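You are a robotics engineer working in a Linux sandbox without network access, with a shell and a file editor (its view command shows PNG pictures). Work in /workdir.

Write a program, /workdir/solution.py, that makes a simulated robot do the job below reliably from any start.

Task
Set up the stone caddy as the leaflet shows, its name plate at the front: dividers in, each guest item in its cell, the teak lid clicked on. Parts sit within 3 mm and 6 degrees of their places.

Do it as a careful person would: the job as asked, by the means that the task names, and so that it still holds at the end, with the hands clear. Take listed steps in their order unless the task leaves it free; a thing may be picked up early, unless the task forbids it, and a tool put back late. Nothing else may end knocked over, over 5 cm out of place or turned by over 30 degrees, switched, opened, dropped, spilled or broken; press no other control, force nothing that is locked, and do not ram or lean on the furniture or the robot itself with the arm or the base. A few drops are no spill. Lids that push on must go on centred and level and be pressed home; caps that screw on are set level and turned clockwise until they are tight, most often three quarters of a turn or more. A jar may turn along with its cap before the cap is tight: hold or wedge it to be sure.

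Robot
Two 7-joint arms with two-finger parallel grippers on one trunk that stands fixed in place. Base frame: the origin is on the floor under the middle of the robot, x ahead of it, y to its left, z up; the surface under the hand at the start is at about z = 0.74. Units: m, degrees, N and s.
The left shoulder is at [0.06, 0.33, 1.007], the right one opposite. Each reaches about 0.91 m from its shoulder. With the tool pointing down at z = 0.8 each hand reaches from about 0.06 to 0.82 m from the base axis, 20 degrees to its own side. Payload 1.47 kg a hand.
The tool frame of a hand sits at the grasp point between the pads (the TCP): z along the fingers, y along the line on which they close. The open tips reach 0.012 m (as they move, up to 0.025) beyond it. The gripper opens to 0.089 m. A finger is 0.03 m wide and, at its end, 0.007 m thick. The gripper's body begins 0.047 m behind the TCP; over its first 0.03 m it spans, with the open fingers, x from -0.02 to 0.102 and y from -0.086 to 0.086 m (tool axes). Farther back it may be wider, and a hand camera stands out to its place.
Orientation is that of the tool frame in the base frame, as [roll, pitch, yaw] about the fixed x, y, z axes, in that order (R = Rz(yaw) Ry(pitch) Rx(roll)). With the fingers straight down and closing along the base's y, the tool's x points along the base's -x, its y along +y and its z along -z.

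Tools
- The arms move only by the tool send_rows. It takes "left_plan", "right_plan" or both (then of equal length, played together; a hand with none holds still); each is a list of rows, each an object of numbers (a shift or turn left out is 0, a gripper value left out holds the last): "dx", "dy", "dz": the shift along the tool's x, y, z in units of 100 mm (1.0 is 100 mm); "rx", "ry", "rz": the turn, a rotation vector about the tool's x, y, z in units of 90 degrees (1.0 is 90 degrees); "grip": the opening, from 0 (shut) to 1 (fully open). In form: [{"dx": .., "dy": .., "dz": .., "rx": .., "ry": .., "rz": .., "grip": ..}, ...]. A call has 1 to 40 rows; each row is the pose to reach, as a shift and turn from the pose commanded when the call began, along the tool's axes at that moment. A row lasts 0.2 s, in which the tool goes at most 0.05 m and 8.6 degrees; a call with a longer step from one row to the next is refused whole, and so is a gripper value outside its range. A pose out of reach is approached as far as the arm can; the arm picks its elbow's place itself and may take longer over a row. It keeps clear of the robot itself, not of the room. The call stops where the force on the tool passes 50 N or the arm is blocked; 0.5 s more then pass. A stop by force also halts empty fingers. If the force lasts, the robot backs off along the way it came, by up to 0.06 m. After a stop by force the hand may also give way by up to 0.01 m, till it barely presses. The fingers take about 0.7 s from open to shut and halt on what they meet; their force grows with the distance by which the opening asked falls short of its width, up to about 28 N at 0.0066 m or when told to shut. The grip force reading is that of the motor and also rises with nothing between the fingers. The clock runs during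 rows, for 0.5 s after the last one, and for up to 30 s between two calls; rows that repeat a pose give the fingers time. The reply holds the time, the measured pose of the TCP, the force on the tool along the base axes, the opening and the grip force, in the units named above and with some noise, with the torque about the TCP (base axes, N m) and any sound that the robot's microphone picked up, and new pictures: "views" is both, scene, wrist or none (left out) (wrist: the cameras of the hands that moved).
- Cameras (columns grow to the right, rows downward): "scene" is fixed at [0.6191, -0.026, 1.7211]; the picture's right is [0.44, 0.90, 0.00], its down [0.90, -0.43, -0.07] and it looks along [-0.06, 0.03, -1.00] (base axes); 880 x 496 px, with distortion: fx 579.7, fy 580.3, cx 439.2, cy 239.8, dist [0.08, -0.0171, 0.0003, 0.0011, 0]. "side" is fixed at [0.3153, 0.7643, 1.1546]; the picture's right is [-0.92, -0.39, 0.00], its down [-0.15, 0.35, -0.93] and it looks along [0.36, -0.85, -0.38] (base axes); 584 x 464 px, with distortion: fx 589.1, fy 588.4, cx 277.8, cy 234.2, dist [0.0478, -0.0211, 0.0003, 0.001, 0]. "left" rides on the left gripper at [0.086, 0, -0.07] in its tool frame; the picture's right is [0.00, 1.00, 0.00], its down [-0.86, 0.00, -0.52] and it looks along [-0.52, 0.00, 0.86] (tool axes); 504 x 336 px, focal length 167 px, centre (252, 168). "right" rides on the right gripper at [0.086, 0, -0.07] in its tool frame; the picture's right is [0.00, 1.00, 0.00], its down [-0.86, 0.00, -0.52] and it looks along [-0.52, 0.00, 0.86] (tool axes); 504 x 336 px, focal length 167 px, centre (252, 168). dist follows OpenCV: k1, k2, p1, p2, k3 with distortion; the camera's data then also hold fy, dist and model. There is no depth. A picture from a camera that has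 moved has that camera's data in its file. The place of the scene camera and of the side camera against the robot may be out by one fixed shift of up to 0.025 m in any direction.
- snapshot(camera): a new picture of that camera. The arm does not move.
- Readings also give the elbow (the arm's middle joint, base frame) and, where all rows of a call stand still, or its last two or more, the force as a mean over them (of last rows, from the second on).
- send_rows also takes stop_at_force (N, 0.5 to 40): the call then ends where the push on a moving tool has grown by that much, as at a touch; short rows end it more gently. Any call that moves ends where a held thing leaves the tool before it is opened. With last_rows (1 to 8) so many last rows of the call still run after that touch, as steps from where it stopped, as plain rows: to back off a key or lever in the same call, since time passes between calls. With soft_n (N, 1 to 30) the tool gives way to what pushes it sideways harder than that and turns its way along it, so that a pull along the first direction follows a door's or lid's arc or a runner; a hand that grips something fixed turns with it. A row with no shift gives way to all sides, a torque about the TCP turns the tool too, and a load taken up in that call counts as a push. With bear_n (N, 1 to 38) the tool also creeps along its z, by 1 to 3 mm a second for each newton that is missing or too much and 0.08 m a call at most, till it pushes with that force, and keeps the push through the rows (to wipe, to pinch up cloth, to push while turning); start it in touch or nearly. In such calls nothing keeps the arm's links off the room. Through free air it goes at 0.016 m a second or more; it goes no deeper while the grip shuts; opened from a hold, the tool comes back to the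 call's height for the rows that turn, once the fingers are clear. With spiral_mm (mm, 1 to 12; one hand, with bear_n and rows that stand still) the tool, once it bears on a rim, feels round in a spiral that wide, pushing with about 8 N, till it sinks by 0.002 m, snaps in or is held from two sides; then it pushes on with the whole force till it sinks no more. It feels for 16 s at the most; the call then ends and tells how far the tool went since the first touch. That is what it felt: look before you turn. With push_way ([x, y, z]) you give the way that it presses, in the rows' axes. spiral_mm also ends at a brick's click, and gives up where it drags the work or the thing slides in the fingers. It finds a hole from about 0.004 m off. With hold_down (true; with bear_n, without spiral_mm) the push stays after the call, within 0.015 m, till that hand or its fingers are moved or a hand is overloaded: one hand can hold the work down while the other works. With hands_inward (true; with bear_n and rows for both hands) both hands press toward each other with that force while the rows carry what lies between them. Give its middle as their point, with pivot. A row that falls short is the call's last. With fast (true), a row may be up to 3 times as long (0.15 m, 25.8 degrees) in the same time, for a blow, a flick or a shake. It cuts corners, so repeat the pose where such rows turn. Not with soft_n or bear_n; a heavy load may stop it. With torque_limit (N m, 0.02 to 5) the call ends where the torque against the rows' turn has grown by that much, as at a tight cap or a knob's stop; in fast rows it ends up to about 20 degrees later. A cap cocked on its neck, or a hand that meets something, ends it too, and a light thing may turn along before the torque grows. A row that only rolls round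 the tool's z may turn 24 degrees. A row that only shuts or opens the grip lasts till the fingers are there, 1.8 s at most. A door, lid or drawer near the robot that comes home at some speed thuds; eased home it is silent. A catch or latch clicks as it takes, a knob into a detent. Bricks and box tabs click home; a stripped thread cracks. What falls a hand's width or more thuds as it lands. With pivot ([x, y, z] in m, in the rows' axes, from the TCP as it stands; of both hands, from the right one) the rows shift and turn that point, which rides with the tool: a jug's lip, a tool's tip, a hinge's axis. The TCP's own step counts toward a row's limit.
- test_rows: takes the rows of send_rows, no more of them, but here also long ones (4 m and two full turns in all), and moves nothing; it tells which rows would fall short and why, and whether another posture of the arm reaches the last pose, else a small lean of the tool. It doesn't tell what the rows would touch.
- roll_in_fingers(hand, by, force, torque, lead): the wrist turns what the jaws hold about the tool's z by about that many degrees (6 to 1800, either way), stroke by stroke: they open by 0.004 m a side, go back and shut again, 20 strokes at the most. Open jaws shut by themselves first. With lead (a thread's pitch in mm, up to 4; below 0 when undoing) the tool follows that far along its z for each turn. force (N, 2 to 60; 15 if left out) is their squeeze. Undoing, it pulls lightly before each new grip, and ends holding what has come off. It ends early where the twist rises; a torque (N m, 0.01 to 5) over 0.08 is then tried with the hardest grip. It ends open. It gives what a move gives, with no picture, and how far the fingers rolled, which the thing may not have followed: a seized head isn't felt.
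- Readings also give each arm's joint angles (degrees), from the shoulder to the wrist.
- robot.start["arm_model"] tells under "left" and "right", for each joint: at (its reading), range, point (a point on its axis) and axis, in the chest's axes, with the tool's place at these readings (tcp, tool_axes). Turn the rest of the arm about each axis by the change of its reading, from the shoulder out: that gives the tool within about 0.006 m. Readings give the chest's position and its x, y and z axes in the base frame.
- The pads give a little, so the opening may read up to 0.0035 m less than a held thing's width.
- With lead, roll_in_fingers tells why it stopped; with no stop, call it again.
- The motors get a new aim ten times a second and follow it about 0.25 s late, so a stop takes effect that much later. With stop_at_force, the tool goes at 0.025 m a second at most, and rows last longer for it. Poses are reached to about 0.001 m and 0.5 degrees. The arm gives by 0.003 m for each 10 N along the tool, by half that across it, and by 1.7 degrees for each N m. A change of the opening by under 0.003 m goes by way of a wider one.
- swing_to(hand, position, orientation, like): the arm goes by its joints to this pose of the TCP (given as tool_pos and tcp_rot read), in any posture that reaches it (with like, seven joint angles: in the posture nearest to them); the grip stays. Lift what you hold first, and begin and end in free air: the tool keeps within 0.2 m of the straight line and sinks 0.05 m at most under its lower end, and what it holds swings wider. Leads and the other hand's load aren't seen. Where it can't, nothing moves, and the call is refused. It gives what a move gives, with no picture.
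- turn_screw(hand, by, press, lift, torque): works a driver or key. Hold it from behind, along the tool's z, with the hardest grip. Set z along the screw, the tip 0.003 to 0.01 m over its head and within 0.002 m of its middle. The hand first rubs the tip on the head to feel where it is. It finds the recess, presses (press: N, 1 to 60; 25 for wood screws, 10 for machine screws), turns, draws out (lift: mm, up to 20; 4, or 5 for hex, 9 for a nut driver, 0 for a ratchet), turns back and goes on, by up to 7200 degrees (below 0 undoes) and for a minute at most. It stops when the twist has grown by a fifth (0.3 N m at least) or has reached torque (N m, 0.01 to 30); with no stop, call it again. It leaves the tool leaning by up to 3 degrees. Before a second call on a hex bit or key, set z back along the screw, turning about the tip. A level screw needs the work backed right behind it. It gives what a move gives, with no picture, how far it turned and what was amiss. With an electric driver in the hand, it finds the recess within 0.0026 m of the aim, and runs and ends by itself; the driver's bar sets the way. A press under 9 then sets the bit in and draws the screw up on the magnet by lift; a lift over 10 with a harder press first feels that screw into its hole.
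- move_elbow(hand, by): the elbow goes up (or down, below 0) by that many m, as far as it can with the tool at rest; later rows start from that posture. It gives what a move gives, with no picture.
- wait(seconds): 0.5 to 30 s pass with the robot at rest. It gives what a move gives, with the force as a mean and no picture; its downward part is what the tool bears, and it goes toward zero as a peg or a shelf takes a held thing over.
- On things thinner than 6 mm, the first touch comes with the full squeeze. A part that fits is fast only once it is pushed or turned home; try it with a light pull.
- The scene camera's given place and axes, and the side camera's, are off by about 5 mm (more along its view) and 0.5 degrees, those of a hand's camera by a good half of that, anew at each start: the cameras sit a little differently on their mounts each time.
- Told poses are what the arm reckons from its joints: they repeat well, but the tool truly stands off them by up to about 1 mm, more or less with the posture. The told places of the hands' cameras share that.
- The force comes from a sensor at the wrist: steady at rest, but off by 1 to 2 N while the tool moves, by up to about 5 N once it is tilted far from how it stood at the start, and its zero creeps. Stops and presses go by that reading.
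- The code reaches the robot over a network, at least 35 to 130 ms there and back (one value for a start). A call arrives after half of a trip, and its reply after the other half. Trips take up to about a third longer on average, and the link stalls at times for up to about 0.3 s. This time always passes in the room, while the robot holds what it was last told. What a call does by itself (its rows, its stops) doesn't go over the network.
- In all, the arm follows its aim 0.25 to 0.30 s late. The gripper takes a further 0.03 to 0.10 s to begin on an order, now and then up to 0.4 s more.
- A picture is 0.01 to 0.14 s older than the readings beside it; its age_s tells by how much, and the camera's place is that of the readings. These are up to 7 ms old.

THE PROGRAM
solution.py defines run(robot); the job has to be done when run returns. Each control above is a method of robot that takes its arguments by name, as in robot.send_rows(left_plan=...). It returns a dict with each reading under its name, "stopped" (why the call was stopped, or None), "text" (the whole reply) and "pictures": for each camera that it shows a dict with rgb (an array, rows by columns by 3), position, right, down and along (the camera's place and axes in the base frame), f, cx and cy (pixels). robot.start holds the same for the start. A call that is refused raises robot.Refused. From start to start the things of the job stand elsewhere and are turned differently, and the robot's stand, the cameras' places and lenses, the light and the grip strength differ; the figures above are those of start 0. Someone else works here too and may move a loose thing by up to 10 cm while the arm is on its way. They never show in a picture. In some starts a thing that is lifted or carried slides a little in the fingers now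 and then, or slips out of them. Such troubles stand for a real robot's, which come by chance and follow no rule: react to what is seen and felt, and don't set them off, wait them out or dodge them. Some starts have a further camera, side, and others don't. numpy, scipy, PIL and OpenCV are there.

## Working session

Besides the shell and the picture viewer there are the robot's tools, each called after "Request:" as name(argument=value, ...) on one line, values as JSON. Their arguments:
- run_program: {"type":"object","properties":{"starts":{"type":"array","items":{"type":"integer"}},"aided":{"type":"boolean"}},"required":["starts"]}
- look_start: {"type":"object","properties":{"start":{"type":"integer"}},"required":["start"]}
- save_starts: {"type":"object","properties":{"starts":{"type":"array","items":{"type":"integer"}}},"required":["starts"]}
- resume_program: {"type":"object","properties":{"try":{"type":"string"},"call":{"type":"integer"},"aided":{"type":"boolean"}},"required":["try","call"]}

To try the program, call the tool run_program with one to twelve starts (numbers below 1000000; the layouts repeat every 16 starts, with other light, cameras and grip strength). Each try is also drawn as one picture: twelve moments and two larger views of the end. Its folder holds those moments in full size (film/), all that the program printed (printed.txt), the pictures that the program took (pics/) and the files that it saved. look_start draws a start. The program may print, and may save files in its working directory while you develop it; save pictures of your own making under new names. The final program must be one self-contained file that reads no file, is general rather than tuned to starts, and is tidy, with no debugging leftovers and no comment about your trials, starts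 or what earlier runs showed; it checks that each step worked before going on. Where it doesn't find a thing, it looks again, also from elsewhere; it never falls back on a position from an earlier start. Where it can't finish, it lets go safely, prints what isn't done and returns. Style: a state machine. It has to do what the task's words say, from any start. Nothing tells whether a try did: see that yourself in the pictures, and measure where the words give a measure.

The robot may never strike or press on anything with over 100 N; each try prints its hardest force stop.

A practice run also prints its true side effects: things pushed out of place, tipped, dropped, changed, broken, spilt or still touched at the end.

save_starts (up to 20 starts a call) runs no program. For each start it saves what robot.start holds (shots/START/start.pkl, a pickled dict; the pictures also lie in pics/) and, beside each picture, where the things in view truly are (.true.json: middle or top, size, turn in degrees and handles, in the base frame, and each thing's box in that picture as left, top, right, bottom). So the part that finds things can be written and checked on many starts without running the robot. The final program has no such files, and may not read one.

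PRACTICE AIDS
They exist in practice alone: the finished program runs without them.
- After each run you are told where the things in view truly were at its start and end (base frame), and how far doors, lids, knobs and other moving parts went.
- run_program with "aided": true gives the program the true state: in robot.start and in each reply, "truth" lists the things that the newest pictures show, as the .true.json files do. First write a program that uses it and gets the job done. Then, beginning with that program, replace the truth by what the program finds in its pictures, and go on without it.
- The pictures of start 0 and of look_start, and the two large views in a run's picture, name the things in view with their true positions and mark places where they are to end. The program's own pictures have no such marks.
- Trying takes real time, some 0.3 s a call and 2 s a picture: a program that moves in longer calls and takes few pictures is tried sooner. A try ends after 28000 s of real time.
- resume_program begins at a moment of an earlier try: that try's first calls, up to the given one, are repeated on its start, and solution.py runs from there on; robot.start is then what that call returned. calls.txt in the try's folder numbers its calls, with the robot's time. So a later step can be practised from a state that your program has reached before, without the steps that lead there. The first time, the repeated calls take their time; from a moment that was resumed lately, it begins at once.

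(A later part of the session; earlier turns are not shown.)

```bash
cd /workdir; cat src/f_world.py src/g_arms.py
```

```text
# ---------------------------------------------------------------------------------------------
# What is known of the table
# ---------------------------------------------------------------------------------------------

class World:
    """The things, where they were last seen, and the bare table between them."""

    def __init__(self):
        self.fixes = {camera: np.zeros(6) for camera in ('scene', 'side', 'left', 'right')}
        self.leaflet, self.stand = make_leaflet(), make_stand()
        self.caddy, self.parts = make_caddy(), make_parts()
        self.jar, self.lid = self.parts[-2:]
        self.front_known = False
        self.room = np.zeros(GROUND.shape[:2], np.float32)

    def known(self, *but):
        return [thing for thing in [self.leaflet, self.caddy] + self.parts
                if thing.pose is not None and thing not in but]

    def loose(self):
        return [part for part in self.parts if not part.placed]

    def place_of(self, part):
        """The pose that the part is to have."""
        return (self.jar if part is self.lid else self.caddy).pose @ part.home

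    def obstacles(self, *but):
        return self.known(*but) + [self.stand] * (self.stand.pose is not None)

    def hiders(self, *but):
        return [(thing.shape, thing.pose) for thing in self.obstacles(*but)]

    def hidden(self, points, eye, *but):
        """Which of the points are hidden from the eye by something."""
        hidden = np.zeros(len(points), bool)
        for shape, pose in self.hiders(*but):
            starts = apply(inverse(pose), points)
            hidden |= shape.crosses(starts, apply(inverse(pose), eye) - starts, 0.005)
        return hidden

    def move_caddy(self, pose):
        """Gives the caddy a new pose; what is in it goes along."""
        for part in self.parts:
            if part.placed:
                part.pose = pose @ inverse(self.caddy.pose) @ part.pose
        self.caddy.pose = pose

    def others(self, thing):
        """What else is known. The parts in the caddy count as the caddy, and the stand is no
        more than a backdrop to the dividers."""
        if thing is self.caddy:
            return self.known(thing, *(part for part in self.parts if part.placed))
        return self.known(thing) if thing.is_divider else self.obstacles(thing)

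    def gone(self, view, thing, least):
        """Whether the view shows that the thing has left its place."""
        merit = Search(view, thing, self.others(thing)).merit(thing.pose)
        log('merit', view.camera, thing.name, merit)
        return merit is not None and merit < least

    def find(self, view, thing):
        """Seeks the thing all over the table; tells whether it was found."""
        best, found = 0.85, None
        hiders = [(other.shape, other.pose) for other in self.others(thing)]
        for merit, pose, rest in Search(view, thing, self.others(thing)).anywhere():
            mistaken = {rest, thing.rest} == {'racked', 'upright'}      # they look alike from afar
            if merit > 0.5 and not mistaken and not self.over_caddy(thing, pose):
                estimate = measure([view], thing, pose, rest, hiders)
                score = merit + 0.5 * estimate.share + 0.1 * (rest == thing.rest)
                log('find', view.camera, thing.name, rest, merit, estimate.share, estimate.pose[:3, 3] * 1000)
                if score > best:
                    best, found = score, (estimate.pose, rest)
        if found and thing is self.caddy and self.front_known:
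            flipped = abs(wrap(yaw_of(found[0]) - yaw_of(thing.pose))) > 90
            self.move_caddy(found[0] @ turn('z', 180 * flipped))
        elif found:
            thing.pose, thing.rest = found
            if thing.rest == 'fallen':
                thing.fell_near = thing.middle
        return found is not None

    def over_caddy(self, thing, pose):
        if thing is self.caddy or self.caddy.pose is None:
            return False
        middle = apply(inverse(self.caddy.pose) @ pose, thing.shape.middle)
        return np.all(np.abs(middle[:2]) < CADDY_HALF)

    def likely_spot(self, view, part):
        """Where to look for a fallen part: where its colour shows near the place of its fall, or
        farther off once that has been in vain."""
        if part.pose is not None:
            return part.middle
        chart = seen_from_above(view, Search(view, part, self.others(part)).own, TABLE + RIM)
        away = np.linalg.norm(GROUND - part.fell_near[:2], axis=-1) / (1 + 2 * len(part.looked))
        chart = cv2.blur(chart, (11, 11)) * np.exp(-(away / 0.15) ** 2)
        for spot in part.looked:
            chart[np.linalg.norm(GROUND - spot[:2], axis=-1) < 0.05] = 0
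        cell = np.unravel_index(chart.argmax(), chart.shape)
        log('spot', chart[cell], GROUND[cell] * 1000, part.fell_near * 1000)
        return np.r_[GROUND[cell] if chart[cell] > 0.08 else part.fell_near[:2], TABLE + 0.075]

    def locate(self, views, part, spot):
        """Finds out how the part lies near the spot, be it on the table or on something else;
        tells whether it was found."""
        space = coloured_space([Search(view, part, self.others(part)) for view in views], spot)
        if len(space) < 10:
            return False
        middle, found = np.median(space, axis=0), []
        searches = [Search(view, part, self.others(part), middle[2] - 0.03) for view in views]
        for pose, rest in first_guesses(searches, middle):
            pose = climb(searches, pose, rest)
            if rest != 'astray' and self.over_caddy(part, pose):
                continue
            for start in (pose, part.turned_over(pose))[:1 if rest in ('upright', 'racked') else 2]:
                estimate = measure(views, part, start, rest, self.hiders(part), (8, 6, 4, 3, 2, 1.5))
                found.append((max(overlap(searches, estimate.pose), 0), estimate, rest))
        most = max(covered for covered, _, _ in found) + 1
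        scores = [covered / most + estimate.share + 0.15 * (rest != 'astray')
                  for covered, estimate, rest in found]
        for i in np.argsort(scores)[::-1][:6]: log('locate', part.name, found[i][2], found[i][0] / most, found[i][1].share, found[i][1].sought, apply(found[i][1].pose, part.shape.middle) * 1000, 'z', found[i][1].pose[:3, 2])
        _, estimate, rest = found[int(np.argmax(scores))]
        if estimate.share < 0.35:
            return False
        part.pose, part.rest, part.fell_near = estimate.pose, rest, None
        if len(part.shape.solids) == 1:
            self.judge_way_up(views, part)
        return True

    def contrast_of_marks(self, views, part, pose):
        """How much the part's best seen mark stands out from the surface on both sides of it."""
        best = 0.0
        for view, (points, way, step) in itertools.product(views, part.marks):
            points, way, step = apply(pose, points), pose[:3, :3] @ way, step @ pose[:3, :3].T
            pixels, eye = view.project(np.array([points, points - step, points + step])), view.pose[:3, 3]
            shown = view.open_to(pixels[0]) & ~self.hidden(points + way * 0.004, eye, part)
            if shown.mean() > 0.4 and unit(eye - points[0]) @ way > 0.25:
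                colours = np.log(view.sample(view.rgb, pixels) + 10)[:, shown]
                best = max(best, np.linalg.norm(colours[1:] - colours[0], axis=-1).min(0).mean())
        return best

    def judge_way_up(self, views, part):
        """For a part whose outline is the same both ways up: turns its pose over if the marks show
        better so. Where they don't tell, the more upright pose is taken."""
        poses = part.pose, part.turned_over(part.pose)
        contrasts = [self.contrast_of_marks(views, part, pose) for pose in poses]
        log('   marks', *contrasts)
        part.in_doubt = max(contrasts) < 2 * min(contrasts) + 0.15
        part.pose = poses[np.argmax(contrasts + part.in_doubt * np.array(poses)[:, 2, 2])]

    def survey(self, view):
        """Forgets the loose parts that have left their places, and seeks all that is missing."""
        if self.leaflet.pose is None:
            merit, pose = find_leaflet(view, self.leaflet)
            if merit < 0.5:
                raise Setback('the leaflet is not to be seen')
            self.leaflet.pose = measure([view], self.leaflet, pose, 'upright', [], (4, 3, 2)).pose
        for part in self.loose():
            if part.pose is not None and self.gone(view, part, 0.5):
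                part.forget()
        if self.caddy.pose is None or self.gone(view, self.caddy, 0.7):
            self.find(view, self.caddy)
        for part in self.loose():
            if part.pose is None and not part.held:
                self.find(view, part)
        racked = [part.pose for part in self.loose() if part.pose is not None and part.rest == 'racked']
        if len(racked) == 3:
            self.stand.pose = standing(*np.mean(racked, axis=0)[:2, 3], TABLE, yaw_of(racked[0]))
        self.chart_room(view)

    def align_scene(self, view):
        """Corrects the fixed camera's place by the caddy, which has been measured from close by."""
        seen = climb([Search(view, self.caddy, [])], self.caddy.pose, self.caddy.rest)
        place = self.fixes[view.camera][:3] + view.told[:3, :3].T @ (self.caddy.pose - seen)[:3, 3]
        if length(place) > 0.04:
            raise Setback('the caddy has been moved')
        self.fixes[view.camera][:3] = place
        caddy = Estimate(self.caddy.shape, self.caddy.colours, self.caddy.pose, np.zeros(6))
        fit([(view, [caddy])], self.hiders(self.caddy), camera_spread=(0.02, 0.02, 0.015, 0.5, 0.5, 0.5))
        log('aligned', self.fixes[view.camera][:3] * 1000, caddy.share)
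        for thing in [self.leaflet] + self.loose():
            if thing.rest != 'astray':
                thing.pose = None
        self.survey(view)

    def plate_shows(self, view, side):
        """Whether the brass plate is seen on the caddy's long wall toward side."""
        y = CADDY_HALF[1] * np.sign(self.caddy.pose[:3, 1] @ side)
        points = apply(self.caddy.pose, [(x, y, z) for x in np.linspace(-0.022, 0.022, 12)
                                         for z in np.linspace(0.008, 0.032, 13)])
        pixels = view.project(points)
        free = view.open_to(pixels) & ~self.hidden(points, view.pose[:3, 3], self.caddy)
        brass = view.sample(view.masks['yellow'], pixels[None])[0]
        log('plate', free.mean(), brass[free].mean())
        return free.mean() > 0.3 and brass[free].mean() > 0.04

    def fit_caddy(self, views, hiders=(), camera_spread=None):
        """Fits the caddy, which may be some way off its known pose."""
        caddy = self.caddy
        start = climb([Search(views[0], caddy, self.others(caddy))], caddy.pose, caddy.rest)
        estimate = Estimate(caddy.shape, caddy.colours, start, (0.02, 0.02, 0, 0, 0, 3))
        fit([(view, [estimate]) for view in views], self.hiders(caddy) + list(hiders),
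            (8, 6, 4, 3, 2, 1.5, 1.5), camera_spread)
        return estimate

    def measure_caddy(self, views, calibrate):
        """Measures the caddy from close by; with calibrate, also how the camera is mounted."""
        estimate = self.fit_caddy(views, (), (0.004,) * 3 + (0.5,) * 3 if calibrate else None)
        log('caddy', calibrate, (estimate.pose - self.caddy.pose)[:2, 3] * 1000, estimate.matched, estimate.sought, estimate.change[6], self.fixes[views[0].camera][:3] * 1000, np.degrees(self.fixes[views[0].camera][3:]))
        if estimate.share < 0.4:
            if calibrate:
                self.fixes[views[0].camera][:] = 0
            raise Setback('the caddy is not where it was')
        self.move_caddy(estimate.pose)

    def refine(self, views, part):
        """Measures a loose part from close by. The last of the views must show it there, and its
        neighbours where they were."""
        search = Search(views[-1], part, self.others(part))
        rough = len(views) == 1 and part.rest != 'astray'
        pose = climb([search], part.pose, part.rest) if rough else part.pose
        estimate = measure(views, part, pose, part.rest, self.hiders(part), (6, 4, 3, 2, 1.5))
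        merit = search.merit(estimate.pose)
        log('refine', part.name, 'merit', merit, 'share', estimate.share, estimate.sought, 'climb', (pose - part.pose)[:2, 3] * 1000, 'moved', (estimate.pose - part.pose)[:2, 3] * 1000, wrap(yaw_of(estimate.pose) - yaw_of(part.pose)), 'at', estimate.pose[:2, 3] * 1000)
        if estimate.share < 0.5 or (len(views) == 1 if merit is None else merit < 0.3):
            part.forget()
            raise Setback('the %s is not where it was' % part.name)
        part.pose = estimate.pose
        for other in self.loose():
            if (other is not part and other.pose is not None and not other.is_divider
                    and length(other.middle - part.middle) < 0.25 and self.gone(views[-1], other, 0.1)):
                other.forget()
                raise Setback('the %s has been moved' % other.name)

    def measure_hold(self, view, hand):
        """Measures how the held part sits in the fingers. It may have sunk there, and a divider
        may have pitched."""
        part, down = hand.held, -view.tool[2, :3]
        spread = (0.0004, 0.0003, 0.003, 0.2, 4 * part.is_divider, 0.2)
        estimates = [Estimate(part.shape, part.colours, shift(*down * sunk) @ hand.hold, spread,
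                              shift(z=tip_reach(hand.gap) - 0.006), in_hand=True)
                     for sunk in (0.001, 0.005, 0.009)[:1 if part.is_divider else 3]]
        for estimate in estimates:
            fit([(view, [estimate])], self.hiders())
        best = max(estimates, key=lambda estimate: estimate.share)
        log('hold', part.name, (best.pose - hand.hold)[:3, 3] * 1000, np.degrees(best.change[3:6]), best.matched, best.sought)
        if abs(np.degrees(best.change[4])) > 1.2:
            hand.hold = best.pose
        elif not part.is_divider:
            hand.hold = shift(*down * max(down @ (best.pose - hand.hold)[:3, 3], 0)) @ hand.hold

    def track(self, views, thing, pose, spread, hiders=()):
        """Fits a thing that should be much at this pose."""
        estimate = Estimate(thing.shape, thing.colours, pose, spread)
        fit([(view, [estimate]) for view in views], self.hiders(thing) + list(hiders))
        log('track', thing.name, estimate.change[:3] * 1000, np.degrees(estimate.change[3:6]), estimate.matched, estimate.sought)
        return estimate

    def sight_in(self, view, hand):
        """Measures the held part and what it goes into in one picture."""
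        self.measure_hold(view, hand)
        held = [(hand.held.shape, hand.pose @ hand.hold)]
        caddy = self.track([view], self.caddy, self.caddy.pose, (5e-4, 5e-4, 0, 0, 0, 0.3), held)
        if caddy.share < 0.85:
            caddy = max(caddy, self.fit_caddy([view], held), key=lambda estimate: estimate.share)
            log('wide', caddy.share, (caddy.pose - self.caddy.pose)[:2, 3] * 1000)
        if caddy.share < 0.5:
            self.find(view, self.caddy)
            raise Setback('the caddy is not where it was')
        self.move_caddy(caddy.pose)
        if hand.held is self.lid:
            jar = self.track([view], self.jar, self.jar.pose, (5e-4, 5e-4, 0, 0, 0, 0), held)
            self.jar.pose = jar.pose

    def sits(self, views, part):
        """Whether the views show the part down at its place, and upright; if so, notes that."""
        place, spin = self.place_of(part), 3 * bool(part.period)
        free = self.track(views, part, place, (0.001, 0.001, 0.004, 3, 3, spin))
        if free.share < 0.4 or free.matched < 20 or free.change[2] > 0.0035 or lean_of(free.pose) > 5:
            return False
        if not part.is_divider:
            place = self.track(views, part, place, (0.001, 0.001, 0, 0, 0, spin)).pose
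        part.pose, part.rest, part.fell_near = place, 'upright', None
        return True

    def missing(self, view):
        """The items that should show in the caddy by their colours, and don't."""
        return [part for part in self.parts if not part.is_divider and part is not self.jar
                and (Search(view, part, []).merit(part.pose) or 0) < 0.25]

    def chart_room(self, view):
        """Maps how far each spot is from anything but bare table and the known things."""
        bare = view.masks['table'] & ~view.masks['dark']
        for thing in self.known(self.leaflet):
            if thing.rest != 'racked':
                mask, window = view.silhouette(thing.shape, thing.pose, 5)
                bare[window] |= mask
        bare = cv2.morphologyEx(bare.astype(np.uint8), cv2.MORPH_CLOSE, disc(2))
        chart = seen_from_above(view, bare, TABLE + STAND_TOP / 2) > 0.5
        self.room = cv2.distanceTransform(chart.astype(np.uint8), cv2.DIST_L2, 5) * CELL

    def room_at(self, points):
        cells = np.round((points[..., :2] - GROUND[0, 0]) / CELL).astype(int)
        cells = np.clip(cells, 0, np.array(self.room.shape) - 1)
        return self.room[cells[..., 0], cells[..., 1]]

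    def clearance(self, points, *but):
        """How near the points come to a thing, or to low clutter; 0.03 at the most."""
        points = points.reshape(-1, 3)
        least = 0.03
        low = points[points[:, 2] < TABLE + STAND_TOP + least]
        if len(low):
            above = np.maximum(low[:, 2] - TABLE - STAND_TOP, 0)
            least = min(least, np.hypot(self.room_at(low), above).min())
        for thing in self.obstacles(*but):
            corners = apply(thing.pose, thing.shape.corners)
            near = np.all((points > corners.min(0) - least) & (points < corners.max(0) + least), 1)
            if near.any():
                local = apply(inverse(thing.pose), points[near])
                least = min(least, thing.shape.distance(local).min())
        return least


# ---------------------------------------------------------------------------------------------
# The arms
# ---------------------------------------------------------------------------------------------

MOST_STRETCH, MOST_ROLL = 0.641, 160


def pointing_down(x, y, z, yaw):
    """The tool's pose with the fingers straight down and the camera on the bearing yaw."""
    return standing(x, y, z, yaw) @ DOWN


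def between(start, end, stride, swing=8.0):
    """Poses along the straight way to end, at most stride and swing apart."""
    step = untwist(inverse(start) @ end)
    count = int(np.ceil(max(length(step[:3]) / stride, np.degrees(length(step[3:])) / swing, 0.5)))
    return [start @ twist(step * i / count) for i in range(1, count + 1)]


class Hand:
    """One arm, moved by the poses of its tool."""

    def __init__(self, robot, name, side):
        self.robot, self.name, self.side = robot, name, side
        self.shoulder = np.array([0.06, 0.33 * side, 1.007])
        self.sounds = ''                    # what was heard in its moves since the last pick
        self.read(robot.start)
        self.aim = self.pose
        self.held = self.hold = None        # the part in the fingers, and its pose in the tool
        self.parked = self.calibrated = False

    def read(self, reply):
        self.reply = reply
        self.sounds += reply.get('heard', '')
        self.pose = shift(*reply[self.name + '_tool_pos'])
        angles = reply[self.name + '_tcp_rot']
        self.pose[:3, :3] = Rotation.from_euler('xyz', angles, degrees=True).as_matrix()
        self.gap = reply[self.name + '_finger_gap']
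        force = reply.get(self.name + '_mean force', reply[self.name + '_force'])
        self.load = np.array([force, reply[self.name + '_wrist_torque']], float)

    def stretch(self, pose):
        """How far the arm has to span from the shoulder to the wrist."""
        span = pose[:3, 3] - 0.247 * pose[:3, 2] - self.shoulder
        along = span @ pose[:3, 2]
        return np.hypot(along, length(span - along * pose[:3, 2]) - 0.076)

    def azimuth(self, pose):
        return bearing(pose[:3, 3] - self.shoulder)

    def roll(self, pose):
        """The turn of the last joint: 0 with the camera away from the shoulder."""
        yaw = np.degrees(np.arctan2(pose[1, 0] + pose[0, 1], pose[0, 0] - pose[1, 1]))
        return wrap(yaw - self.azimuth(pose))

    def wound(self):
        """The present roll, on the side to which the last joint is truly turned."""
        joint = self.reply[self.name + '_joint angles'][6] * self.side
        return joint + wrap(self.roll(self.aim) - joint)

    def reaches(self, pose):
        return (self.stretch(pose) < MOST_STRETCH + 1e-4 and abs(self.roll(pose)) < MOST_ROLL
                and length((pose[:3, 3] - 0.247 * pose[:3, 2] - self.shoulder)[:2]) > 0.2)

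    def drawn_in(self, pose):
        """The pose, brought toward the shoulder as far as the arm's length asks."""
        while self.stretch(pose) > MOST_STRETCH:
            pose = shift(*unit((self.shoulder - pose[:3, 3])[:2]) * 0.002) @ pose
        return pose

    def send(self, poses, opening=None, **options):
        """Runs rows through the poses; tells whether they ran to their end."""
        self.parked = False
        for first in range(0, len(poses), 20):
            rows = []
            for pose in poses[first:first + 20]:
                step = untwist(inverse(self.aim) @ pose) * np.repeat((10, 2 / np.pi), 3)
                rows.append(dict(zip(('dx', 'dy', 'dz', 'rx', 'ry', 'rz'), step.tolist())))
                if opening is not None:
                    rows[-1]['grip'] = float(min(opening / FULL_GAP, 1))
            self.read(self.robot.send_rows(**{self.name + '_plan': rows}, **options))
            self.aim = pose
            short = length((self.pose - pose)[:3, 3]) > 0.006 and 'of reach' in self.reply['text']
            if short or self.reply['stopped']:
                self.aim = self.pose
                return False
        return True

    def follow(self, poses, stride=0.04, opening=None, rest=0):
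        """Goes through the poses in free air, and rests for so many rows at the last."""
        way = [step for start, end in zip([self.aim] + poses, poses)
               for step in between(start, end, stride)]
        if not self.send(way + way[-1:] * rest, opening):
            why = self.reply['stopped'] or 'out of reach'
            raise Setback('the %s hand was stopped: %s' % (self.name, why))

    def feel(self, goal, force, stride=0.004):
        """Goes straight toward the goal; tells whether it touched something before."""
        start = self.aim
        if self.send(between(start, goal, stride), stop_at_force=force):
            return False
        way = unit((goal - start)[:3, 3])
        self.aim = shift(*way * (way @ (self.pose - goal)[:3, 3])) @ goal
        return True

    def grip(self, opening):
        self.send([self.aim], opening)

    def settle(self, goal):
        """Comes down onto the goal closely. The arm doesn't follow very small steps, so each
        correction goes by way of a pose above, turned a little."""
        for _ in range(5):
            self.follow([goal @ shift(z=-0.005) @ turn('z', 3)] * 2 + [goal], rest=3)
            miss = untwist(inverse(goal) @ self.pose)
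            if length(miss[:2]) < 0.0004 and np.degrees(np.abs(miss[3:])).max() < 0.25:
                break
            self.aim = goal @ twist(0.6 * miss)

    def look(self, fixes):
        self.send([self.aim] * 2, views='wrist')
        return View(self.name, self.reply['pictures'][self.name], fixes, self.pose, self.gap)

    def park(self):
        """Swings in beside the trunk, clear of the cameras' sight, with the elbow up."""
        if not self.parked:
            place = [0.27, 0.41 * self.side, 1.0]
            azimuth = bearing(place - self.shoulder)
            self.read(self.robot.swing_to(
                hand=self.name, position=place, orientation=[180.0, 0.0, 90.0 * self.side],
                like=[-azimuth * self.side, 0, 0, 110, 0, 60, 90 - abs(azimuth)]))
            self.aim, self.parked = self.pose, True
```

```bash
cd /workdir; cat src/h_planning.py
```

```text
# ---------------------------------------------------------------------------------------------
# Planning
# ---------------------------------------------------------------------------------------------

FRONT_YAW = -90.0       # the caddy's yaw with its name plate toward the robot
PLAY = 0.003            # how far each finger opens to let go of something
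FORK = 0.014            # the gap between the finger tips for dragging something


def swept(poses, points):
    return np.array([apply(pose, points) for pose in poses])


def plan_route(world, hand, goal, opening):
    """A way up, over and down to the goal, as low as the things between allow. A long way passes
    above all loose parts, since one may have been moved into it."""
    start, skin = hand.aim, gripper_points(max(opening or 0, hand.gap))
    if hand.held:
        skin = np.vstack([skin, apply(hand.hold, hand.held.shape.skin)])

    def clearance(poses):
        steps = poses[:1] + [step for a, b in zip(poses, poses[1:]) for step in between(a, b, 0.01, 4)]
        return world.clearance(swept(steps, skin))

    turned = hand.roll(goal) - hand.wound() + wrap(hand.azimuth(goal) - hand.azimuth(start))
    tilted = untwist(inverse(start) @ turn('z', -turned) @ goal) * (0, 0, 0, 1, 1, 1)
    span = goal[:3, 3] - start[:3, 3]
    count = int(max(length(span[:2]) / 0.03, np.hypot(turned, np.degrees(length(tilted))) / 7.5)) + 1
    at_ends = min(clearance([start]), clearance([goal]), 0.008) - 0.003
    lowest = max(start[2, 3], goal[2, 3])
    floor = TABLE + 0.02
    if length(span[:2]) > 0.05:
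        floor = TABLE + max([0.012] + [part.top for part in world.loose() if not part.held]) + 0.008
    for inward, height in itertools.product((0, 0.06, 0.12), np.arange(lowest, lowest + 0.25, 0.01)):
        over = []
        for s in np.linspace(0, 1, count + 1):
            pose = turn('z', turned * s) @ start @ twist(tilted * s)
            pose[:3, 3] = start[:3, 3] + span * s
            pose[:2, 3] += unit((hand.shoulder - pose[:3, 3])[:2]) * inward * np.sin(np.pi * s)
            pose[2, 3] = height
            over.append(pose)
        up, down = between(start, over[0], 0.02), between(over[-1], goal, 0.02)
        up, over, down = ([hand.drawn_in(pose) for pose in leg] for leg in (up, over, down))
        if (swept(over, skin)[..., 2].min() > floor and clearance(over) > 0.014
                and clearance([start] + up) > at_ends and clearance(over[-1:] + down) > at_ends):
            return up + over + over[-1:] + down
    raise Setback('there is no free way for the %s hand' % hand.name)


def plan_hold(world, hand, part, pose, grasp, play, least=0.001, taste=lambda tool: 0.0):
    """The best turn for the hand to hold the part at this pose, the fingers open by play.

    Returns its score and the part's pose, spun to suit; the score is None if nothing suits.
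    """
    best = None, None
    skin = gripper_points(grasp.width + 2 * play)
    for spun in (pose @ spin for spin in part.spins()):
        tool = spun @ grasp.pose
        way = [tool, tool @ shift(z=-0.015), tool @ shift(z=-0.03), shift(z=0.015) @ tool]
        if (abs(tool[2, 1]) > 0.72 or tool[2, 2] > -0.6 or not all(map(hand.reaches, way))
                or part.has_failed(tips_of(tool, grasp.width))):
            continue
        points = swept(way, skin)
        clearance = world.clearance(points, part)
        if clearance > least and points[..., 2].min() > TABLE + 0.001:
            score = (100 * min(clearance, 0.008) + taste(tool) - (hand.roll(tool) / 360) ** 2
                     - 5 * max(hand.stretch(tool) - 0.56, 0) - 3 * abs(tool[2, 1]))
            if best[0] is None or score > best[0]:
                best = score, spun
    return best


def plan_pick(world, hands, part, pose, grasps):
    """The best hand and grasp for taking the part at this pose, with the pose spun to suit and
    the fingers' play; None if there are none. Only where there is no other way may the fingers
    brush something."""
    for plays, least in (((0.012, 0.006), 0.001), ((0.002,), -0.002)):
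        options = []
        for hand, grasp, play in itertools.product(hands, grasps, plays):
            score, spun = plan_hold(world, hand, part, pose, grasp, play, least)
            if score is not None:
                tool = spun @ grasp.pose
                score += (10 * grasp.stands + 40 * play - lean_of(tool @ DOWN) / 60
                          - 0.3 * hand.stretch(tool) - 0.01 * grasps.index(grasp))
                options.append((score, hand, grasp, spun, play))
        if options:
            return max(options, key=lambda option: option[0])[1:]
    return None


def hemming(world, hands, part):
    """The loose item that keeps the hands from taking the part, if there is one."""
    near = [other for other in world.loose() if other.pose is not None and not other.is_divider
            and length(other.middle - part.middle) < 0.15 and other is not part]
    poses = {other: other.pose for other in near}
    try:
        for other in sorted(near, key=lambda other: length(other.middle - part.middle)):
            other.pose = None
            if plan_pick(world, hands, part, part.pose, part.grasps):
                return other
        return None
    finally:
        for other, pose in poses.items():
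            other.pose = pose


def from_behind(part, stroke):
    """Poses of the tool from which the shut fingers would push the part, the lowest first."""
    def distance(tool):
        return part.shape.distance(apply(inverse(part.pose) @ tool, gripper_points(0))).min()

    top = apply(part.pose, part.shape.corners)[:, 2].max()
    for z, yaw in itertools.product(np.arange(TABLE + 0.002, top, 0.003), (90, -90, 0, 180)):
        tool = pointing_down(*part.middle[:2], z + tip_reach(0), bearing(stroke) + yaw)
        way = [shift(*-unit(stroke) * back) @ tool for back in np.arange(0, 0.12, 0.004)]
        distances = np.array([distance(pose) for pose in way])
        if distances.min() < -0.002 and distances[-1] > 0.003:
            yield way[np.flatnonzero(distances <= 0.003)[-1] + 1], 0


def from_above(part, stroke):
    """Poses of the tool with both finger tips, a little apart, resting on the part's top."""
    column = part.middle + np.arange(0, 0.07, 0.001)[:, None] * (0, 0, 1)
    top = column[part.shape.distance(apply(inverse(part.pose), column)) < 0][-1]
    axis = max((part.pose[:2, :3] * (part.shape.high - part.shape.low)).T, key=length)
    for lead, lean, flip in itertools.product((0, 0.01), (0, 30, -30), (0, 180)):
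        yield (pointing_down(*top + unit(stroke) * lead, bearing(axis) + flip) @ shift(0.014 * np.sign(lean))
               @ turn('y', -lean) @ shift(-0.014 * np.sign(lean), 0, -tip_reach(FORK))), FORK


def plan_drag(world, hands, part):
    """How to move the part into free room without taking it: the hand, its pose and its gap to
    begin with, and the stroke."""
    def gain(stroke):
        rooms = [world.clearance(skin + stroke * s, part) for s in np.linspace(0, 1, 9)]
        return np.mean(rooms) + rooms[-1] + 10 * min(min(rooms) - rooms[0], 0) - 0.2 * length(stroke)

    skin = apply(part.pose, part.shape.skin)
    axis = max((part.pose[:2, :3] * (part.shape.high - part.shape.low)).T, key=length)
    strokes = [apply(turn('z', bearing(axis) + heading), (size, 0, 0))
               for heading in range(0, 360, 30) for size in (0.04, 0.08)]
    for stroke in sorted(strokes, key=gain, reverse=True):
        for tool, gap in itertools.chain(from_behind(part, stroke), from_above(part, stroke)):
            way = [shift(z=0.03) @ tool] + between(tool, shift(*stroke) @ tool, 0.004) + [tool]
            able = [hand for hand in hands if all(map(hand.reaches, way))]
            if (able and not part.has_failed(tips_of(tool, gap))
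                    and world.clearance(swept(way, gripper_points(gap)), part) > 0.001):
                return min(able, key=lambda hand: hand.stretch(tool)), tool, gap, stroke
    raise Setback('no hand can get at the %s' % part.name)


def plan_insertion(world, hand, part):
    """How to spin the held part at its place so that the fingers have most room, and the camera
    looks from outside. Fingers may brush the cartons, which are loose in their cells."""
    def outward(tool):
        return 6 * length((apply(tool, CAMERA_MOUNT) - world.caddy.middle)[:2])

    score, spun = plan_hold(world, hand, part, world.place_of(part), part.head, PLAY, -0.004, outward)
    if score is None:
        raise Setback('the hand has no room at the place of the %s' % part.name)
    return inverse(world.place_of(part)) @ spun


def serving(hands, caddy, spare=0.0):
    """The hands that reach every cell of a caddy that stands at this pose, with length to spare."""
    cells = apply(caddy, [(x, y, 0) for x in (-PITCH, PITCH) for y in (-PITCH / 2, PITCH / 2)])
    return [hand for hand in hands
            if all(hand.stretch(pointing_down(x, y, 0.96, 0)) < 0.635 - spare for x, y, _ in cells)]


def distance_to_way(way, points):
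    """How near the caddy comes to each point of the table as it passes through these poses."""
    local = swept([inverse(pose) for pose in way], points)
    return np.linalg.norm(np.maximum(np.abs(local[..., :2]) - CADDY_HALF, 0), axis=-1).min(0)


def slide_ways(start, x, y):
    """Ways to bring the caddy to a spot, front first: turning as it goes, or at one place."""
    span, turned = np.array([x, y]) - start[:2, 3], wrap(FRONT_YAW - yaw_of(start))
    moves = np.linspace(0, 1, int(length(span) / 0.015) + 2)
    turns = np.linspace(0, 1, int(abs(turned) / 6) + 2)
    stages = [[(s, s) for s in max(moves, turns, key=len)]]
    for at in (0, 0.5, 1):
        stages.append([(s, 0) for s in moves if s < at] + [(at, t) for t in turns]
                      + [(s, 1) for s in moves if s > at])
    return [[standing(*(start[:2, 3] + span * s), TABLE, yaw_of(start) + turned * t) for s, t in stage]
            for stage in stages]


def plan_slide(world, hands):
    """Where to slide the caddy so that the least has to be shifted: its way (empty if it may
    stay) and the parts that stand in that way."""
    start, loose = world.caddy.pose, [part for part in world.loose() if part.pose is not None]
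    middles = np.array([part.middle for part in loose]).reshape(-1, 3)
    sizes = np.array([np.linalg.norm((apply(part.pose, part.shape.corners) - part.middle)[:, :2],
                                     axis=1).max() for part in loose])
    fixed = np.array([part.is_divider for part in loose], bool)
    near = {hand: np.array([hand.stretch(pointing_down(x, y, 0.81, 0)) < MOST_STRETCH
                            for x, y, _ in middles], bool) for hand in hands}
    outline = world.caddy.shape.skin[world.caddy.shape.skin[:, 2] == 0]
    least_room = min(0.015, world.room_at(apply(start, outline)).min() - 0.003)

    ways = [[]] if abs(wrap(yaw_of(start) - FRONT_YAW)) < 3 else []
    for x, y in itertools.product(np.arange(0.48, 0.71, 0.02), np.arange(-0.12, 0.21, 0.02)):
        ways += slide_ways(start, x, y)
    best = np.inf, None, None
    for way in ways:
        end = way[-1] if way else start
        servers = serving(hands, end, 0.012 if way else 0)
        far = ~np.any([near[hand] for hand in servers], axis=0)
        if not servers or (far & fixed).any():
            continue
        blocking, cost = np.zeros(len(loose), bool), 0.8 * (len(servers) < len(hands))
        if way:
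            room = world.room_at(swept(way, outline)).min(1)
            if room.min() < max(least_room, 0.001) or room[-1] < 0.025:
                continue
            blocking = ~fixed & (distance_to_way(way, middles) < sizes + 0.016)
            cost += 0.5 + 2 * length((end - start)[:2, 3]) + 2 * abs(end[0, 3] - 0.56)
        cost += (far | blocking).sum()
        if cost < best[0]:
            best = cost, way, [part for part, blocks in zip(loose, blocking) if blocks]
    if best[1] is None:
        raise Setback('the caddy cannot be brought within reach')
    return best[1:]


def plan_wall_grip(world, hands, way):
    """The hand, and its pose on the caddy, that can slide it farthest along the way; and how far."""
    best, skin = (0, 0, None, None), gripper_points(0.036)
    height = FLOOR + 0.010 + tip_reach(WALL)
    walls = [(side, 0) for side in range(4)] + list(itertools.product((0, 2), (-PITCH, PITCH)))
    for hand, (side, along), flip in itertools.product(hands, walls, (0, 180)):
        place = turn('z', 90 * side) @ shift(along, CADDY_HALF[1 - side % 2] - WALL / 2, height)
        grip = place @ turn('z', flip) @ DOWN
        tools = [pose @ grip for pose in way]
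        count = 0
        while (count < len(way) and hand.reaches(shift(z=0.04) @ tools[count])
               and abs(hand.roll(tools[count]) - hand.roll(tools[max(count - 1, 0)])) < 90
               and world.clearance(apply(tools[count], skin), world.caddy) > 0.002):
            count += 1
        if count > 1:
            ease = -max(map(hand.stretch, tools[:count])) - 0.05 * (side % 2) - 3 * abs(along)
            best = max(best, (count, ease, hand, grip), key=lambda option: option[:2])
    if best[2] is None:
        raise Setback('no hand can take hold of the caddy')
    return best[2], best[3], best[0]


def plan_spot(world, hand, part, grasp, servers, way):
    """A free spot, off the caddy's way, where this hand can stand the part for a serving hand;
    or, if its grasp doesn't allow that, lay it down so that it can be stood from there."""
    lie = part.rests['upright' if grasp.stands else 'fallen'][0]
    takers = servers if grasp.stands else [hand]
    next_grasps = [part.head] if grasp.stands else [other for other in part.grasps if other.stands]
    needed = 0.03 + np.linalg.norm(apply(lie, part.shape.corners)[:, :2], axis=1).max()
    spots = GROUND[::5, ::5].reshape(-1, 2)
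    spots = np.c_[spots, np.full(len(spots), TABLE + 0.007)]
    spots = spots[(spots[:, 0] > 0.36) & (np.abs(spots[:, 1]) < 0.42)]
    space = np.min([distance_to_way(way + [world.caddy.pose], spots), world.room_at(spots)]
                   + [thing.shape.distance(apply(inverse(thing.pose), spots))
                      - 0.07 * (thing.rest in ('fallen', 'astray')) for thing in world.known(part)],
                   axis=0)
    cost = np.linalg.norm(spots - hand.pose[:3, 3], axis=1) - 5 * np.minimum(space, needed + 0.025)
    for x, y, _ in spots[space > needed][np.argsort(cost[space > needed])]:
        if all(taker.stretch(pointing_down(x, y, 0.9, 0)) > 0.6 for taker in takers):
            continue
        for askew in (0, 45, -45, 90, -90):
            pose = standing(x, y, TABLE, bearing(hand.shoulder - (x, y, 0)) + 90 + askew) @ lie
            _, spun = plan_hold(world, hand, part, pose, grasp, 0.008, 0.004)
            if spun is not None and plan_pick(world, takers, part, spun, next_grasps):
                return spun
    raise Setback('there is no free spot for the %s' % part.name)


def plan_meeting(giver, taker):
    """How a divider can pass between the two hands, each leaning in from its own side: the
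    giver's pose, and the taker's grasp with its pose in the giver's tool. The more upright that
    grasp is, the better."""
    part, options = giver.held, []
    body, ahead = Shape(*finger_blocks(giver.gap), *bulk_solids()), np.array([0, 0, 1])
    for grasp, spin in itertools.product(part.grasps, part.spins()):
        taking = giver.hold @ spin @ grasp.pose
        way = [taking @ shift(z=-back) for back in (0, 0.04, 0.08)]
        if (grasp.width > part.head.width or abs(taking[2, 2]) > 0.5
                or body.distance(swept(way, gripper_points(0.035))).min() < 0.008):
            continue
        across, down = unit(ahead - taking[:3, 2]), unit(ahead + taking[:3, 2])
        frame = shift(*apply(giver.hold, part.shape.middle))
        frame[:3, :3] = np.c_[np.cross(across, down), across, down]
        for yaw in range(-45, 46, 15):
            giving = pointing_down(0.52, 0, 0.94, yaw + 90 - 90 * giver.side) @ inverse(frame)
            if giver.reaches(giving) and taker.reaches(giving @ taking):
                strain = max(abs(giver.roll(giving)), abs(taker.roll(giving @ taking))) + abs(yaw)
                options.append((strain + 10 * grasp.slant, giving, grasp, taking))
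    if not options:
        raise Setback('the hands cannot pass the %s between them' % part.name)
    return min(options, key=lambda option: option[0])[1:]
```

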